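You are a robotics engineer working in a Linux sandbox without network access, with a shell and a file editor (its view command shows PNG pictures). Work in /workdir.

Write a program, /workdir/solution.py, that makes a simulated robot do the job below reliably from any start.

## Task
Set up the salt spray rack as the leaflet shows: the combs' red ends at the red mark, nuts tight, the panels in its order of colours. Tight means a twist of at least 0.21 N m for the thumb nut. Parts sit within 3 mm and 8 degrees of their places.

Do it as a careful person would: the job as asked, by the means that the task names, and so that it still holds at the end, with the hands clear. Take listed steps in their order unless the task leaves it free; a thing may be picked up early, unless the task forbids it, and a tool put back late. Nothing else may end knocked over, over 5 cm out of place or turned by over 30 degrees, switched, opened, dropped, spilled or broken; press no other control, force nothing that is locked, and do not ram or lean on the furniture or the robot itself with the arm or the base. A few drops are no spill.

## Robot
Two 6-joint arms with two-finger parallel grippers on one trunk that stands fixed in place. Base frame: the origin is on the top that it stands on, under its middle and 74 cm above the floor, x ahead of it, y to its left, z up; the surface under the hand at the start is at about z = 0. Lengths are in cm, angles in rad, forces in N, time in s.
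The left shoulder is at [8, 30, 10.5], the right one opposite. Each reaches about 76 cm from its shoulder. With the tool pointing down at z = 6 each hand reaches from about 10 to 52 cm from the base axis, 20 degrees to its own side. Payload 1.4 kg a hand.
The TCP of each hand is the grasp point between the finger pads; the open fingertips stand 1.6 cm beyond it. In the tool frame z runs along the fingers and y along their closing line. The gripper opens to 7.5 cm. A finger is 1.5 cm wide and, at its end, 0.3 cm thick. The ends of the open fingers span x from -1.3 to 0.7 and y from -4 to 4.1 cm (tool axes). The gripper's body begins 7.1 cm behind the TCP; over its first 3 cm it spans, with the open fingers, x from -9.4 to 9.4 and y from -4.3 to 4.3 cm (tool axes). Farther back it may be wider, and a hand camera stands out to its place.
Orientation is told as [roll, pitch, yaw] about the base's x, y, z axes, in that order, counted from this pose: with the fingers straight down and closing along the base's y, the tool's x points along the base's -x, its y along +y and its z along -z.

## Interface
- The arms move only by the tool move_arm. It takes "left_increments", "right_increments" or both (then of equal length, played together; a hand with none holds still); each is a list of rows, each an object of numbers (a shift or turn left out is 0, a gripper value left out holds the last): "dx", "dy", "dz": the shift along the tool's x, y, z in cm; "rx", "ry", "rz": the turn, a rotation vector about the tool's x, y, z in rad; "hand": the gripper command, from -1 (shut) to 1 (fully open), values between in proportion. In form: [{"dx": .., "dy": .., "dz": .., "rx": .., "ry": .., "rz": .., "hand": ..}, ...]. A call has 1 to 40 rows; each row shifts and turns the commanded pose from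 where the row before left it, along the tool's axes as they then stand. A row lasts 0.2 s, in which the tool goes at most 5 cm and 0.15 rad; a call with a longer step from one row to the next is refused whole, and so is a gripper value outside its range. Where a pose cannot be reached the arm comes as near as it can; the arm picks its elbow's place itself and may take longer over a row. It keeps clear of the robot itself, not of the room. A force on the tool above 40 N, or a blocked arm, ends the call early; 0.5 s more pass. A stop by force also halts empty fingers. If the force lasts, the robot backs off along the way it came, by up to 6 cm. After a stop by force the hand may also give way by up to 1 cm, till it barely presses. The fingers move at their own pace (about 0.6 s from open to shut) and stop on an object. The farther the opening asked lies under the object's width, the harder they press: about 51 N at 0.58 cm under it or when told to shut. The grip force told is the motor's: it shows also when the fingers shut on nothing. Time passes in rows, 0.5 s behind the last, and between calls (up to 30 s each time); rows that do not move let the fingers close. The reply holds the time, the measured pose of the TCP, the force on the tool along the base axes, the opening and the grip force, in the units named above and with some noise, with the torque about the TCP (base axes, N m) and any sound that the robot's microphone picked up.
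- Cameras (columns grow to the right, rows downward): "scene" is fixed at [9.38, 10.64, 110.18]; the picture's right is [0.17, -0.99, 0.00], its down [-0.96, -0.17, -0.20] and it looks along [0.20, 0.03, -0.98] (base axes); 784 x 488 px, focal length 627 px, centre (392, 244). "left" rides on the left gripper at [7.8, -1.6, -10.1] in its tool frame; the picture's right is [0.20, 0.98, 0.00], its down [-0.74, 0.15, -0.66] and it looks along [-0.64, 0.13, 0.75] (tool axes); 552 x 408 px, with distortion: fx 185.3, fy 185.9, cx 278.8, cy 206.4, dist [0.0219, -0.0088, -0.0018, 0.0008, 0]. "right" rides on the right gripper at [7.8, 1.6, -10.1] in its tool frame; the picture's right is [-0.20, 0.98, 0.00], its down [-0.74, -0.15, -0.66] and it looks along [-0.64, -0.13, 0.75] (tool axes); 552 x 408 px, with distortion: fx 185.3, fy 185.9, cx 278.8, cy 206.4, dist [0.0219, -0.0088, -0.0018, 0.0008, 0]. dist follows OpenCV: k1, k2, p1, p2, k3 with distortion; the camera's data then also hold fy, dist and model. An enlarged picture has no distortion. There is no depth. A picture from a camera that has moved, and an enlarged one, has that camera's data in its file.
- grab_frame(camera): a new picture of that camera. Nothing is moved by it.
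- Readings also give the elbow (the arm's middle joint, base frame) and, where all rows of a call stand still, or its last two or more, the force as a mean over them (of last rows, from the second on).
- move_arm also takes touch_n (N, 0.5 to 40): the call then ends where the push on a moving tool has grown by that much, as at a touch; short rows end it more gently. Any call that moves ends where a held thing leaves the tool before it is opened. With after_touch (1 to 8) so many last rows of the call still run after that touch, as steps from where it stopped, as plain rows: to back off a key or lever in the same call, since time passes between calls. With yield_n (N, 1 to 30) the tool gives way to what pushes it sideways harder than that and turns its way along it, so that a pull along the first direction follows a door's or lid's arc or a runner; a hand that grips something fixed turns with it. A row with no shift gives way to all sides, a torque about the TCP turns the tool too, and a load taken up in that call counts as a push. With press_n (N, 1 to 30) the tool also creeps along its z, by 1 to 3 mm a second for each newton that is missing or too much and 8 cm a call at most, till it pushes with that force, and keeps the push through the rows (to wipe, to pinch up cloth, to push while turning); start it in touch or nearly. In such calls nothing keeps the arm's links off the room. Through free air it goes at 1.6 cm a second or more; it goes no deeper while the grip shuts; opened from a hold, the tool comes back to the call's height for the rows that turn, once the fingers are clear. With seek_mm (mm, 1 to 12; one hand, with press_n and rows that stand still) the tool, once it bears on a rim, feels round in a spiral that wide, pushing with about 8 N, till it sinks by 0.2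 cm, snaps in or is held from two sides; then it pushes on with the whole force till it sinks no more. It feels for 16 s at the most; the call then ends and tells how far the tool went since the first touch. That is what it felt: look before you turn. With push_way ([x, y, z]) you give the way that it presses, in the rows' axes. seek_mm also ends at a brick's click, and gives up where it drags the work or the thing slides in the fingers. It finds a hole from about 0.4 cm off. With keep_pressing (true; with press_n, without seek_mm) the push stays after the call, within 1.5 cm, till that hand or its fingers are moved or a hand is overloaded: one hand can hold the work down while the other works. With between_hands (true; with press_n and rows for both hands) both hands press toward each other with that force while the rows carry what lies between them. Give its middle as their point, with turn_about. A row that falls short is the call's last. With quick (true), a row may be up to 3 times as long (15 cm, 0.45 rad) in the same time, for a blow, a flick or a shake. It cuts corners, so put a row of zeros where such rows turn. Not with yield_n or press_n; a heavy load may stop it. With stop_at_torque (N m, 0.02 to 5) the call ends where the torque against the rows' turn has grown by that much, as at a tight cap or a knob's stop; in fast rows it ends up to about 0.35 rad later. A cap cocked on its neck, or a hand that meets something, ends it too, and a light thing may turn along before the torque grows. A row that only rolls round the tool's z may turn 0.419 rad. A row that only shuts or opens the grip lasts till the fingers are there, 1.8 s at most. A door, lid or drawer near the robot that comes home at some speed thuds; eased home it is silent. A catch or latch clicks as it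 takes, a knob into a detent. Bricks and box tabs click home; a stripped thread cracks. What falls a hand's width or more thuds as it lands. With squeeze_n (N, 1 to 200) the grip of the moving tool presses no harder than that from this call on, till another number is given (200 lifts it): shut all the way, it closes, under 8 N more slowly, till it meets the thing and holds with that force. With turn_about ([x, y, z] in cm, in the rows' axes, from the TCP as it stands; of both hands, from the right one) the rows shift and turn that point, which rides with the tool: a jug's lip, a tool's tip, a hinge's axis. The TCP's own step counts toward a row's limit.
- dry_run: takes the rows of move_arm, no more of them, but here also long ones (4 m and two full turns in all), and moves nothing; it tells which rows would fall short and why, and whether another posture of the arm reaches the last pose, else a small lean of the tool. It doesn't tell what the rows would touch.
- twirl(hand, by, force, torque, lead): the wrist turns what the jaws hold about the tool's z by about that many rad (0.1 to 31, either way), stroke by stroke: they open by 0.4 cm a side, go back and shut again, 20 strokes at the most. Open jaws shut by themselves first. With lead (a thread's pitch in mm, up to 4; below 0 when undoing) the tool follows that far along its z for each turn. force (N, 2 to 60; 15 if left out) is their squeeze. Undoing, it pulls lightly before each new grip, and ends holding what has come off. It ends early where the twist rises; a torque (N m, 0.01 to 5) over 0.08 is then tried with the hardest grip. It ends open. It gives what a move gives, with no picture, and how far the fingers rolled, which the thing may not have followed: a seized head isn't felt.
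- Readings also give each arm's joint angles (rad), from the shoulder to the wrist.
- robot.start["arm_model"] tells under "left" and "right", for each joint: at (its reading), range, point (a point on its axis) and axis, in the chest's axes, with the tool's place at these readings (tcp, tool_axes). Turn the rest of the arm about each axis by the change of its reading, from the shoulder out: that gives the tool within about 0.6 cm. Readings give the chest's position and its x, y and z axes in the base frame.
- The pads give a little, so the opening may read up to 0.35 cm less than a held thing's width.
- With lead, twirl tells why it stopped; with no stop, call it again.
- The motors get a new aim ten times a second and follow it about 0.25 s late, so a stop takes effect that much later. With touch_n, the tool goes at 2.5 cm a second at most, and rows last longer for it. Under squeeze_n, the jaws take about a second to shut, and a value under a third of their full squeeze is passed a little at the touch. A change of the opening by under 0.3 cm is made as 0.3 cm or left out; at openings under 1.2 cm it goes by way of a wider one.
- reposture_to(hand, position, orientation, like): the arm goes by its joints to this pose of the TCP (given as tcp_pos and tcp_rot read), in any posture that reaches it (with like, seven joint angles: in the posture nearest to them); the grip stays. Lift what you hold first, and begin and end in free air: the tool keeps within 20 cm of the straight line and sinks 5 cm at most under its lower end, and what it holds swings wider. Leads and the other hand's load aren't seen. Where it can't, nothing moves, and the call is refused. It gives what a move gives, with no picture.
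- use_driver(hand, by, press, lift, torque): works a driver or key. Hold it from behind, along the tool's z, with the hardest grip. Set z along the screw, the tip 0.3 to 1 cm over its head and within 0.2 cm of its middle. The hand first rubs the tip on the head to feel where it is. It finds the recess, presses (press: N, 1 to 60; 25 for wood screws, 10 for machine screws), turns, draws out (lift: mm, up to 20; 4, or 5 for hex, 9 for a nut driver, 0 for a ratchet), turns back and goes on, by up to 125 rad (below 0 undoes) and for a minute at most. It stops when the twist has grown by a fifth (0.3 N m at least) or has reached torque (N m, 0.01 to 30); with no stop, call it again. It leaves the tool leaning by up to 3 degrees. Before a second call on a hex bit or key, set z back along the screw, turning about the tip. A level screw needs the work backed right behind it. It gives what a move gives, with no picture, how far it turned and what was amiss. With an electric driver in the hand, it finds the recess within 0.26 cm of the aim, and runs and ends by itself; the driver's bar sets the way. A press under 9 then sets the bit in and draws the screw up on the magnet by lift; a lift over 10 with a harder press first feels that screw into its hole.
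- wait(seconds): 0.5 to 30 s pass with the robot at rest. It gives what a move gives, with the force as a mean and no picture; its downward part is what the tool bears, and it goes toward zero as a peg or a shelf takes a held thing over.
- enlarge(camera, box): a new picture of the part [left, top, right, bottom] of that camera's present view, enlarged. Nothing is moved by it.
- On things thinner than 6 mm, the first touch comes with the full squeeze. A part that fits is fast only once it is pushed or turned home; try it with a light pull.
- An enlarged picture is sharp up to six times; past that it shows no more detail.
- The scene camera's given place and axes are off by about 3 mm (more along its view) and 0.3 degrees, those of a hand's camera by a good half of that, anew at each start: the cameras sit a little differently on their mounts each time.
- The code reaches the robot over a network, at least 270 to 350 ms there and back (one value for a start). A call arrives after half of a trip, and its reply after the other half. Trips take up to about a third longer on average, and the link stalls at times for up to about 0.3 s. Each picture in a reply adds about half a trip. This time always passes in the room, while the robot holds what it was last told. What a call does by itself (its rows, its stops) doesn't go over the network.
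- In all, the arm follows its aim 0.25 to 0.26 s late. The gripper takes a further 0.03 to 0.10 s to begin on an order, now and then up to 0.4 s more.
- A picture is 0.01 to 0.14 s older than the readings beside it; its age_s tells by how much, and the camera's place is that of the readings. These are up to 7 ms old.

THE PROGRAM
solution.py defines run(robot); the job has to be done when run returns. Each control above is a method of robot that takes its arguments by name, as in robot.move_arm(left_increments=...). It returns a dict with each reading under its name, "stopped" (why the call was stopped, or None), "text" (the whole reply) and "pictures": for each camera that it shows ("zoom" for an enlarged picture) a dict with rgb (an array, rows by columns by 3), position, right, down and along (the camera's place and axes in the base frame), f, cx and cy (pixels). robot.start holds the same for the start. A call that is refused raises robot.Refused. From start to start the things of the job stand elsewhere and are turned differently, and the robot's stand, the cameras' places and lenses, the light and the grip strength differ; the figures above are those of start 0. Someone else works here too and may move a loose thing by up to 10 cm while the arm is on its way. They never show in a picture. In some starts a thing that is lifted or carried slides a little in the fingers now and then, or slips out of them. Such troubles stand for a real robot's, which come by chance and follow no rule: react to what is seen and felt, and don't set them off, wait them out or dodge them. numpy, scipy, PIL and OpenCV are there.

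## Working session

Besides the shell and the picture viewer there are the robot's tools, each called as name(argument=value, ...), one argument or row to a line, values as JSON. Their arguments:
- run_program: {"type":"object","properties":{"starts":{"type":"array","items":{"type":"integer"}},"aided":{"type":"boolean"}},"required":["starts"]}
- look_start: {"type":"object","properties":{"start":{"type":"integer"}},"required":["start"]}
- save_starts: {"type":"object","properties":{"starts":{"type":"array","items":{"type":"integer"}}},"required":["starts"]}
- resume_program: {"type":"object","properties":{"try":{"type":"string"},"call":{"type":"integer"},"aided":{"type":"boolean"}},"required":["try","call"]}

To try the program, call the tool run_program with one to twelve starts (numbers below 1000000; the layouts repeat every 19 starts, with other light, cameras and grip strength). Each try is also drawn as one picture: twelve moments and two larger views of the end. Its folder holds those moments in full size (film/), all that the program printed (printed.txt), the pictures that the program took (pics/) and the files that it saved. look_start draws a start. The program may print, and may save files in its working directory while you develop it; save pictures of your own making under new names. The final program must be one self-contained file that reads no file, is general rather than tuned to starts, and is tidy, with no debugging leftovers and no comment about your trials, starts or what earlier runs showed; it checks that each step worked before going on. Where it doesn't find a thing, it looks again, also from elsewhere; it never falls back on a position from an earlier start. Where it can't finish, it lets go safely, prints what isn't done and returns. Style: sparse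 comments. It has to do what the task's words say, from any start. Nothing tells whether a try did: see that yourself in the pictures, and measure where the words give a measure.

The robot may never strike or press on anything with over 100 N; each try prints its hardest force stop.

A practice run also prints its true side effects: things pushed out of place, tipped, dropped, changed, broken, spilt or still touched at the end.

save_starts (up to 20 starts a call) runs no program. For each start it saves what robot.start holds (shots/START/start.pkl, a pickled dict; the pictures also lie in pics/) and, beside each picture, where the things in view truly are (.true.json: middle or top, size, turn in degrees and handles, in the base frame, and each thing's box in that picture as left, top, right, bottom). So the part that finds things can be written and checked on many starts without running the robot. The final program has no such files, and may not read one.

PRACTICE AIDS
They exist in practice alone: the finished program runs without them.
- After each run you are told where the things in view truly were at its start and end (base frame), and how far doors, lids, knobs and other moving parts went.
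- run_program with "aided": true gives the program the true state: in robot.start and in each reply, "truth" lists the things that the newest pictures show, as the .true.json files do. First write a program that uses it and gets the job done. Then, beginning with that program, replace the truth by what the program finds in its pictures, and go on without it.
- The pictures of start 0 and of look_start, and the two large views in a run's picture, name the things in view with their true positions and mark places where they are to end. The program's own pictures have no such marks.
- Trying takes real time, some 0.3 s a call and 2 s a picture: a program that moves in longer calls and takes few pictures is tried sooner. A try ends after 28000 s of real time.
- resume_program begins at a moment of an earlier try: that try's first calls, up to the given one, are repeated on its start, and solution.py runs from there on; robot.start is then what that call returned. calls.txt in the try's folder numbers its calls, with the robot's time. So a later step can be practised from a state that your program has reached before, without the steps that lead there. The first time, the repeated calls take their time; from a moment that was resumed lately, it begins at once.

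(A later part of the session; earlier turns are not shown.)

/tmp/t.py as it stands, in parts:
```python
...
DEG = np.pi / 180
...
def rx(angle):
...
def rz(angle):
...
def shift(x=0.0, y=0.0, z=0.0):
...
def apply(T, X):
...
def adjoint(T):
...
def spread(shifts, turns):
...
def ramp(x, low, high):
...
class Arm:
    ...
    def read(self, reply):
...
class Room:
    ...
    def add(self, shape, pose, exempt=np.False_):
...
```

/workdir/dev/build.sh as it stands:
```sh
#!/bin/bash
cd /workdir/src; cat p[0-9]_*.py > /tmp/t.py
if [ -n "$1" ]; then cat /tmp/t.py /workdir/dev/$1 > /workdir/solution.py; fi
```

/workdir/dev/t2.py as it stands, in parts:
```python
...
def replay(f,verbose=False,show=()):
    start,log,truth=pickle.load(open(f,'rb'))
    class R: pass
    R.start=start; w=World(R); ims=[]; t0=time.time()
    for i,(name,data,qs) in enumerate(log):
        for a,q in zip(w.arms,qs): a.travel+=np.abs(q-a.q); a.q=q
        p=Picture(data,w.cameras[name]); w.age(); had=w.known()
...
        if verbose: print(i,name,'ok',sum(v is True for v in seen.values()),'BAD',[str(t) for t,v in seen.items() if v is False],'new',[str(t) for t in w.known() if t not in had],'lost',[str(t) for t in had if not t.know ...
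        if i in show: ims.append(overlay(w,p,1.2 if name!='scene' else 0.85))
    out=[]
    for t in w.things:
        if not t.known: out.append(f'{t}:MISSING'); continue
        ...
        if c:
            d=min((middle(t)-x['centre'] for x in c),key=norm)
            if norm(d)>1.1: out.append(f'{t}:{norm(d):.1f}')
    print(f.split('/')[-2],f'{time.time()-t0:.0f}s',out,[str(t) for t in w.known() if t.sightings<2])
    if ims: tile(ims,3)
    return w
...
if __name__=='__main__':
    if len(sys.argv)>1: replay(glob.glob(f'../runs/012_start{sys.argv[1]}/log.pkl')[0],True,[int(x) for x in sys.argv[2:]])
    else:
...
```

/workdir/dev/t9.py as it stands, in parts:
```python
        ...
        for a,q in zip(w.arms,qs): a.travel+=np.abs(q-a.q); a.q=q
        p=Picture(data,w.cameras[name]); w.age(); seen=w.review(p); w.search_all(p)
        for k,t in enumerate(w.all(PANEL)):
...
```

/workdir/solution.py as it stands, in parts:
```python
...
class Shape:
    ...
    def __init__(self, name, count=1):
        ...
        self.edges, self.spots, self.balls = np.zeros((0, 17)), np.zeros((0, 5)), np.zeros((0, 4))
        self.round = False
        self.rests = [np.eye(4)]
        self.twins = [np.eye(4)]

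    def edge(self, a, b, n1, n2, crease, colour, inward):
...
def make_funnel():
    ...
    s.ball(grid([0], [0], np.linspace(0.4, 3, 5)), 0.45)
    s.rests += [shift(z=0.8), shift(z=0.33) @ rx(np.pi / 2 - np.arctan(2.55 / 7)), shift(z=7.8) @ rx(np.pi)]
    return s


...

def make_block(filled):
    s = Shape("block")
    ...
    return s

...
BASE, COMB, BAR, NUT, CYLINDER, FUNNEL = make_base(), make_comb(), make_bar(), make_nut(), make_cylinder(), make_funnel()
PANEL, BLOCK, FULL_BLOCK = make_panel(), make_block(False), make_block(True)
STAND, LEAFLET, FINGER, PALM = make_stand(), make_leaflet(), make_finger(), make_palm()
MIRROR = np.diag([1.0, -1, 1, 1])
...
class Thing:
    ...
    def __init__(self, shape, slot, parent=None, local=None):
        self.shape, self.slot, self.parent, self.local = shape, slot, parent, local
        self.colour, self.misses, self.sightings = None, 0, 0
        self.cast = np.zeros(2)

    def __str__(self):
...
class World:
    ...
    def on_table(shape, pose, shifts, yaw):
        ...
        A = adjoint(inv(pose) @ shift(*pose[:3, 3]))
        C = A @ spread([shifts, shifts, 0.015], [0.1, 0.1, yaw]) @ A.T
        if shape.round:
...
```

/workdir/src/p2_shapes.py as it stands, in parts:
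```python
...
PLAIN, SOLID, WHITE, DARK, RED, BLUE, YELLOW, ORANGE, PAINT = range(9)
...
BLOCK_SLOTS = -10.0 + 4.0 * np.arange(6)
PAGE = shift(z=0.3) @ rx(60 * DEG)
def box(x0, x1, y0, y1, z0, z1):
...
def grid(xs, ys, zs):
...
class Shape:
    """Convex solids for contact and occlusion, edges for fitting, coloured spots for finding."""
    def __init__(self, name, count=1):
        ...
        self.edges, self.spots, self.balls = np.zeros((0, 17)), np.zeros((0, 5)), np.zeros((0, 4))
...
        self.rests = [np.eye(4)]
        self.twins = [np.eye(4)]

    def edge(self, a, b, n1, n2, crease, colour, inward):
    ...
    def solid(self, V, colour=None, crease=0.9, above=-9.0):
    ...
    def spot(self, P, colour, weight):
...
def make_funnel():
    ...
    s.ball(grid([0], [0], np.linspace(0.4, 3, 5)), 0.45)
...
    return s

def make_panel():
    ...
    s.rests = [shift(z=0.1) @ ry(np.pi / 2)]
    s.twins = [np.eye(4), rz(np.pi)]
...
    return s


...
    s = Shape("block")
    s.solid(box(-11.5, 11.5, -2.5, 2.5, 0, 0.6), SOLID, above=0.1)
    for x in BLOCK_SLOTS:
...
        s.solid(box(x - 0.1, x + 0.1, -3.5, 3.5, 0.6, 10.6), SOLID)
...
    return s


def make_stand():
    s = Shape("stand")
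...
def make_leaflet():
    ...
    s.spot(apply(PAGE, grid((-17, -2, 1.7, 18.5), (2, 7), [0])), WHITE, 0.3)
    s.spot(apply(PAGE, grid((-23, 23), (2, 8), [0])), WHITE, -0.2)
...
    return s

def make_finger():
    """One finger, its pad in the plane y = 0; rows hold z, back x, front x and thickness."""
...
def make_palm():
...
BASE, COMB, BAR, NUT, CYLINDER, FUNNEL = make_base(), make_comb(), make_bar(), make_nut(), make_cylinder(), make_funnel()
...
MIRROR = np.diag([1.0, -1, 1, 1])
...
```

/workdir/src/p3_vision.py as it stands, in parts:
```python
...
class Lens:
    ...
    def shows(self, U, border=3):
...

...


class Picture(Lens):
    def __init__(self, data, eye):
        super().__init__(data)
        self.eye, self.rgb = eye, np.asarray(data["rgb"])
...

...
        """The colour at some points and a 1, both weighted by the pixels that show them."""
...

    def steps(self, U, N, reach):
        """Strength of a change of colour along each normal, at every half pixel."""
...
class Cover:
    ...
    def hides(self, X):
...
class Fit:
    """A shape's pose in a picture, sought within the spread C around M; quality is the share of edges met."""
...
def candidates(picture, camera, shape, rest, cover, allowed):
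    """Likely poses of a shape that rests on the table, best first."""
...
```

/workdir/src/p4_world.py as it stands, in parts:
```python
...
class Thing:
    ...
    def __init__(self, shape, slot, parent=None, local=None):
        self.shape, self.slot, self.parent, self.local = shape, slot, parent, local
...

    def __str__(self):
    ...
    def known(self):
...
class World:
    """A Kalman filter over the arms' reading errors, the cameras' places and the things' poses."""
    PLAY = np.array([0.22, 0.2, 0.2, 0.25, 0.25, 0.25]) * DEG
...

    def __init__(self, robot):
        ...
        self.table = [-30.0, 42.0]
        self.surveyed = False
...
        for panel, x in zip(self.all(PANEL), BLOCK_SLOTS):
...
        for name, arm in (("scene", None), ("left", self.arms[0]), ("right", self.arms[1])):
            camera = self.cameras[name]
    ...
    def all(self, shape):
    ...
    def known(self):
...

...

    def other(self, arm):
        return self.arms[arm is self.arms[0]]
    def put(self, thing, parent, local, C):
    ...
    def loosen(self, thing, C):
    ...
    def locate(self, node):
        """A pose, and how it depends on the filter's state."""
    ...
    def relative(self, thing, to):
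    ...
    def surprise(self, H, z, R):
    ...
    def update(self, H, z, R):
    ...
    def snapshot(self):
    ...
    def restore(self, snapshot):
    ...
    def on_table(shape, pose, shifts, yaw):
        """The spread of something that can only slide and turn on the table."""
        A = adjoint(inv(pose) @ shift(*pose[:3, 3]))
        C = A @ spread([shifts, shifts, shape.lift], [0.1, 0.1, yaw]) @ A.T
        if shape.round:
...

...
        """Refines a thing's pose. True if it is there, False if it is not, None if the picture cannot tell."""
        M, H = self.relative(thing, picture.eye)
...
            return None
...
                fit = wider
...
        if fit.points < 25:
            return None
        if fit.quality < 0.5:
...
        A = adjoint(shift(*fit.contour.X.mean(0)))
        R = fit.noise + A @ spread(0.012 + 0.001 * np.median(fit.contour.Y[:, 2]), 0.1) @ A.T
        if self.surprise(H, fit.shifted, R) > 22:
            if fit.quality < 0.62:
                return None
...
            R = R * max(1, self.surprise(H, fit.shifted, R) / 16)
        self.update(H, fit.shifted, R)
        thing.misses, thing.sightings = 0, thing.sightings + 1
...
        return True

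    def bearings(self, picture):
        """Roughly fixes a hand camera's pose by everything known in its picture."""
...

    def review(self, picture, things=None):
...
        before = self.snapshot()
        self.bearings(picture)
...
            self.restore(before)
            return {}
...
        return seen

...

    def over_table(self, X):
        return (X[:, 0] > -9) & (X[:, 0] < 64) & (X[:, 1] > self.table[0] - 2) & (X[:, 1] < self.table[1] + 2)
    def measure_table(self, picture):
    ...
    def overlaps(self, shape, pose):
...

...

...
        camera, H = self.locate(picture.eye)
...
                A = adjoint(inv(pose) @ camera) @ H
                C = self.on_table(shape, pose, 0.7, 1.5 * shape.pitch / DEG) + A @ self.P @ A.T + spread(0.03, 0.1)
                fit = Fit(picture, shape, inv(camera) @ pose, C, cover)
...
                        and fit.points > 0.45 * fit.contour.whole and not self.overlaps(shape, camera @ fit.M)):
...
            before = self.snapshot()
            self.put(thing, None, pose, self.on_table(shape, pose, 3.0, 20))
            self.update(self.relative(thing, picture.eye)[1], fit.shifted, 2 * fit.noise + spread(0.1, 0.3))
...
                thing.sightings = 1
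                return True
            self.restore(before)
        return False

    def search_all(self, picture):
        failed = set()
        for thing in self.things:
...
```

View /workdir/view/s.png

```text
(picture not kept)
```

```bash
cd /workdir; python3 - <<'EOF'
s=open('src/p2_shapes.py').read()
def rep(a,b,n=1):
    global s
    assert s.count(a)>=1,a
    s=s.replace(a,b)
rep("""        self.round = False
        self.rests = [np.eye(4)]
        self.twins = [np.eye(4)]
""","""        self.round, self.lift, self.patches = False, 0.015, []
        self.rests = [np.eye(4)]
        self.twins = [np.eye(4)]
""")
rep("""    s.rests += [shift(z=0.8), shift(z=0.33) @ rx(np.pi / 2 - np.arctan(2.55 / 7)), shift(z=7.8) @ rx(np.pi)]
""","""    s.rests += [shift(z=0.33) @ rx(np.pi / 2 - np.arctan(2.55 / 7)), shift(z=7.8) @ rx(np.pi)]
    s.lift = 0.4
""")
rep("""    s.twins = [np.eye(4), rz(np.pi)]
    return s
""","""    s.twins = [np.eye(4), rz(np.pi)]
    s.patches = [grid([0], np.linspace(-3, 3, 9), np.linspace(3.5, 9.4, 9))]
    return s
""")
old=s[s.index("def make_block(filled):"):s.index("def make_stand")]
rep(old,'''def make_block(filled=()):
    s = Shape("block")
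    s.solid(box(-11.5, 11.5, -2.5, 2.5, 0, 0.6), SOLID, above=0.1)
    for x in BLOCK_SLOTS:
        s.solid(box(x - 0.93, x + 0.93, -2.5, 2.5, 0, 2.6), PLAIN, above=1)
    s.anchor, s.colour, s.pitch = np.array([-10, 0, 2.0]), SOLID, 4 * DEG
    s.spot(grid(np.linspace(-11, 11, 8), (-1.8, 1.8), [0.8]), SOLID, 0.4 if filled else 1)
    s.spot(np.vstack([grid(BLOCK_SLOTS, (-5, 5), [0.5]), grid((-13.5, 13.5), (-2, 2), [0.5])]), SOLID, -0.3 if filled else -0.8)
    for x in filled:
        s.solid(box(x - 0.1, x + 0.1, -3.5, 3.5, 0.6, 10.6), SOLID)
        s.spot(grid([x], (-2.7, 0, 2.7), (6, 9.7)), PAINT, 0.5 / len(filled))
        s.spot(grid([x], (-2.7, 0, 2.7), (6, 9.7)), SOLID, 0.4 / len(filled))
        s.spot(grid([x], (-5, 5), [10]), SOLID, -0.25 / len(filled))
    if len(filled) == len(BLOCK_SLOTS):
        s.anchor, s.colour = np.array([-10, 0, 8.0]), PAINT
    return s


''')
rep("""    s.spot(apply(PAGE, grid((-23, 23), (2, 8), [0])), WHITE, -0.2)
""","""    s.spot(apply(PAGE, grid((-23, 23), (2, 8), [0])), WHITE, -0.2)
    s.patches = [apply(PAGE, grid(u + np.linspace(-0.25, 0.35, 4), np.linspace(1.8, 4.15, 9), [0]))
                 for u in 6.7 + 1.41 * np.arange(6)]
""")
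rep("PANEL, BLOCK, FULL_BLOCK = make_panel(), make_block(False), make_block(True)\nSTAND, LEAFLET, FINGER, PALM = make_stand(), make_leaflet(), make_finger(), make_palm()",
    "PANEL, BLOCK, STAND, LEAFLET, FINGER, PALM = make_panel(), make_block(), make_stand(), make_leaflet(), make_finger(), make_palm()")
open('src/p2_shapes.py','w').write(s)

s=open('src/p4_world.py').read()
rep("""        self.colour, self.misses, self.sightings = None, 0, 0
        self.cast = np.zeros(2)
""","""        self.colour, self.misses, self.sightings, self.last = None, 0, 0, None
        self.cast, self.tints = np.zeros(2), np.zeros((6, 4))
""")
rep("""        self.surveyed = False
""","""        self.surveyed = False
        self.cells = grid(np.arange(0, 60, 4.0), np.arange(-88, 90, 4.0), [1.0])
        self.interest = np.ones(len(self.cells))
        for panel, x in zip(self.all(PANEL), BLOCK_SLOTS):
            self.put(panel, self.block, shift(x, 0, 0.6), self.IN_SLOT)
""")
rep("""0.25, 0.25, 0.25]) * DEG
""","""0.25, 0.25, 0.25]) * DEG
    IN_SLOT = spread([0.03, 0.1, 0.02], [0.2, 2, 0.5])
""")
rep("""    def other(self, arm):""","""    def children(self, parent):
        return [t for t in self.things if t.parent is parent and t.local is not None]

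    def other(self, arm):""")
rep("spread([shifts, shifts, 0.015], [0.1, 0.1, yaw])","spread([shifts, shifts, shape.lift], [0.1, 0.1, yaw])")
old=s[s.index("    def observe("):s.index("    def bearings(")]
rep(old,'''    def observe(self, picture, thing, leeway=1.0):
        """Refines a thing's pose. True if it is there, False if it is not, None if the picture cannot tell."""
        M, H = self.relative(thing, picture.eye)
        if not picture.may_show(apply(M, thing.shape.spots[:, :3])):
            return None
        C, slack = 2 * H @ self.P @ H.T + spread(0.03, 0.1), leeway ** 2 * self.slack(thing)
        cover = self.cover(picture.eye, [thing])
        fit = Fit(picture, thing.shape, M, C, cover)
        if fit.points >= 25 and fit.quality < 0.8:
            wider = Fit(picture, thing.shape, M, C + slack, cover)
            if wider.points >= 0.7 * fit.points and wider.quality > max(fit.quality + 0.12, 0.62):
                fit = wider
                self.loosen(thing, slack)
        if fit.points < 25:
            return None
        if fit.quality < 0.5:
            return False if fit.points > 0.4 * fit.contour.whole and fit.contrast < 0.35 else None
        A = adjoint(shift(*fit.contour.X.mean(0)))
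        R = fit.noise + A @ spread(0.012 + 0.001 * np.median(fit.contour.Y[:, 2]), 0.1) @ A.T
        if self.surprise(H, fit.shifted, R) > 22:
            if fit.quality < 0.62:
                return None
            self.loosen(thing, 0.1 * slack)
            R = R * max(1, self.surprise(H, fit.shifted, R) / 16)
        self.update(H, fit.shifted, R)
        thing.misses, thing.sightings = 0, thing.sightings + 1
        for patch, total in zip(thing.shape.patches, thing.tints):
            total += picture.tint(apply(fit.M, patch), cover)
        return True

''')
old=s[s.index("    def review("):s.index("    def over_table(")]
rep(old,'''    def review(self, picture, things=None):
        """Observes known things; those that are not where they were are sought nearby, or forgotten."""
        before = self.snapshot()
        self.bearings(picture)
        seen = {t: self.observe(picture, t) for t in (self.things if things is None else things) if t.known}
        missed = [t for t, there in seen.items() if there is False and t.parent is None]
        if len(missed) > max(2, list(seen.values()).count(True)):
            self.restore(before)
            return {}
        for thing in missed:
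            pose, misses = thing.local, thing.misses + 1
            thing.last, thing.local = pose, None
            if not self.search(picture, thing, within=14):
                thing.local, thing.misses = pose, misses
                if misses > 1:
                    self.forget(thing)
        return seen

    def forget(self, thing):
        thing.last, thing.parent, thing.local = thing.pose, None, None
        self.interest += 0.05 + 8 * np.exp(-(norm(self.cells[:, :2] - thing.last[:2, 3], axis=1) / 10) ** 2)

''')
old=s[s.index("    def search(self"):]
rep(old,'''    def search(self, picture, thing, within=None):
        """Seeks a thing whose place is not known, anywhere or within a distance of its last place."""
        def allowed(X):
            return self.over_table(X) & (within is None or norm(X[:, :2] - thing.last[:2, 3], axis=1) < within + extent)

        panels = self.children(thing) if thing is self.block else []
        slots = [BLOCK_SLOTS[self.all(PANEL).index(p)] for p in panels]
        shape = make_block(slots) if panels else thing.shape
        body, extent = shape.spots[shape.spots[:, 4] > 0, :3], norm(shape.spots[:, :2], axis=1).max()
        camera, H = self.locate(picture.eye)
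        cover, fits = self.cover(picture.eye), []
        for usual, rest in zip([True] + [False] * 3, shape.rests):
            found = [c for c in candidates(picture, camera, shape, rest, cover, allowed) if allowed(apply(c[1], body)).all()]
            for score, pose in found[:4 if usual else 3]:
                A = adjoint(inv(pose) @ camera) @ H
                C = self.on_table(shape, pose, 0.7, 1.5 * shape.pitch / DEG) + A @ self.P @ A.T + spread(0.03, 0.1)
                fit = Fit(picture, shape, inv(camera) @ pose, C, cover)
                quality, contrast = (0.42, 0.15) if panels else (0.62 if usual and within is None else 0.72, 0.3)
                if (fit.points > 30 and fit.quality > quality and fit.contrast > contrast
                        and fit.points > 0.45 * fit.contour.whole and not self.overlaps(shape, camera @ fit.M)):
                    fits.append((fit.quality + 0.3 * fit.contrast + 0.2 * score + 0.1 * usual, pose, fit))
        for _, pose, fit in sorted(fits, key=lambda f: -f[0])[:2]:
            before = self.snapshot()
            self.put(thing, None, pose, self.on_table(shape, pose, 3.0, 20))
            self.update(self.relative(thing, picture.eye)[1], fit.shifted, 2 * fit.noise + spread(0.1, 0.3))
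            if len(panels) == len(BLOCK_SLOTS) and thing.last is not None and thing.last[:2, 0] @ pose[:2, 0] < 0:
                self.put(thing, None, thing.local @ rz(np.pi), self.on_table(shape, thing.local @ rz(np.pi), 0.3, 1))
            for panel, x in zip(panels, slots):
                self.put(panel, thing, shift(x, 0, 0.6), self.IN_SLOT)
                panel.tints[:] = 0
            seen = [self.observe(picture, panel) for panel in panels]
            if seen.count(True) >= min(len(panels), 4) and False not in seen:
                thing.sightings = 1
                return True
            self.restore(before)
        return False

    def search_all(self, picture):
        failed = set()
        for thing in self.things:
            if thing.local is None and thing.shape not in failed and not self.search(picture, thing):
                failed.add(thing.shape)
        Y = apply(inv(picture.eye.pose), self.cells)
        clear = (Y[:, 2] > 2) & picture.shows(picture.pixels(Y), 20)
        clear[clear] = ~self.cover(picture.eye).hides(Y[clear])
        self.interest[clear] *= 1 - 0.8 * ramp(picture.focal[0] / norm(Y[clear], axis=1), 2, 8)
''')
open('src/p4_world.py','w').write(s)

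s=open('src/p3_vision.py').read()
rep("""

class Picture(Lens):""","""
    def may_show(self, X):
        U = self.pixels(X[X[:, 2] > 1])
        return len(U) > 0 and (U.max(0) > 0).all() and (U.min(0) < self.size).all()


class Picture(Lens):""")
rep("""    def steps(self, U, N, reach):""","""    def tint(self, X, cover):
        \"\"\"The colour at some points and a 1, both weighted by the pixels that show them.\"\"\"
        X = X[(X[:, 2] > 2) & self.shows(self.pixels(X))]
        I = self.pixels(X[~cover.hides(X)]).astype(int)
        pixels = len(np.unique(I // 2, axis=0))
        return np.r_[np.median(self.tints[I[:, 1], I[:, 0]], 0), 1] * pixels if pixels > 4 else np.zeros(4)

    def steps(self, U, N, reach):""")
open('src/p3_vision.py','w').write(s)
s=open('dev/t2.py').read()
rep("seen=w.review(p); w.search_all(p)","seen=w.review(p); w.measure_table(p); w.search_all(p)")
rep("if norm(d)>0.45:","if norm(d)>1.1:")
rep("out,[np.degrees(a.errors[:6]).round(1) for a in w.arms])","out,[str(t) for t in w.known() if t.sightings<2])")
rep("for f in sorted(glob.glob('../runs/012_*/log.pkl')): pickle.dump(replay(f).snapshot()[0],open('/tmp/x.pkl','wb'))","""from multiprocessing import Pool
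        Pool(2).map(quiet,sorted(glob.glob('../runs/012_*/log.pkl')))""")
rep("if __name__","def quiet(f): replay(f)\nif __name__")
open('dev/t2.py','w').write(s)
EOF
cd dev; ./build.sh; export OMP_NUM_THREADS=1 OPENBLAS_NUM_THREADS=1; time python3 t2.py
```

```text
012_start0 14s [] []
012_start17 13s ['nut:14.0', 'bar:2.2'] []
012_start2 10s ['funnel:1.4', 'nut:17.7'] []
012_start7 11s ['funnel:1.6', 'nut:19.3'] []
real	0m49.696s
user	1m33.067s
sys	0m0.837s
```

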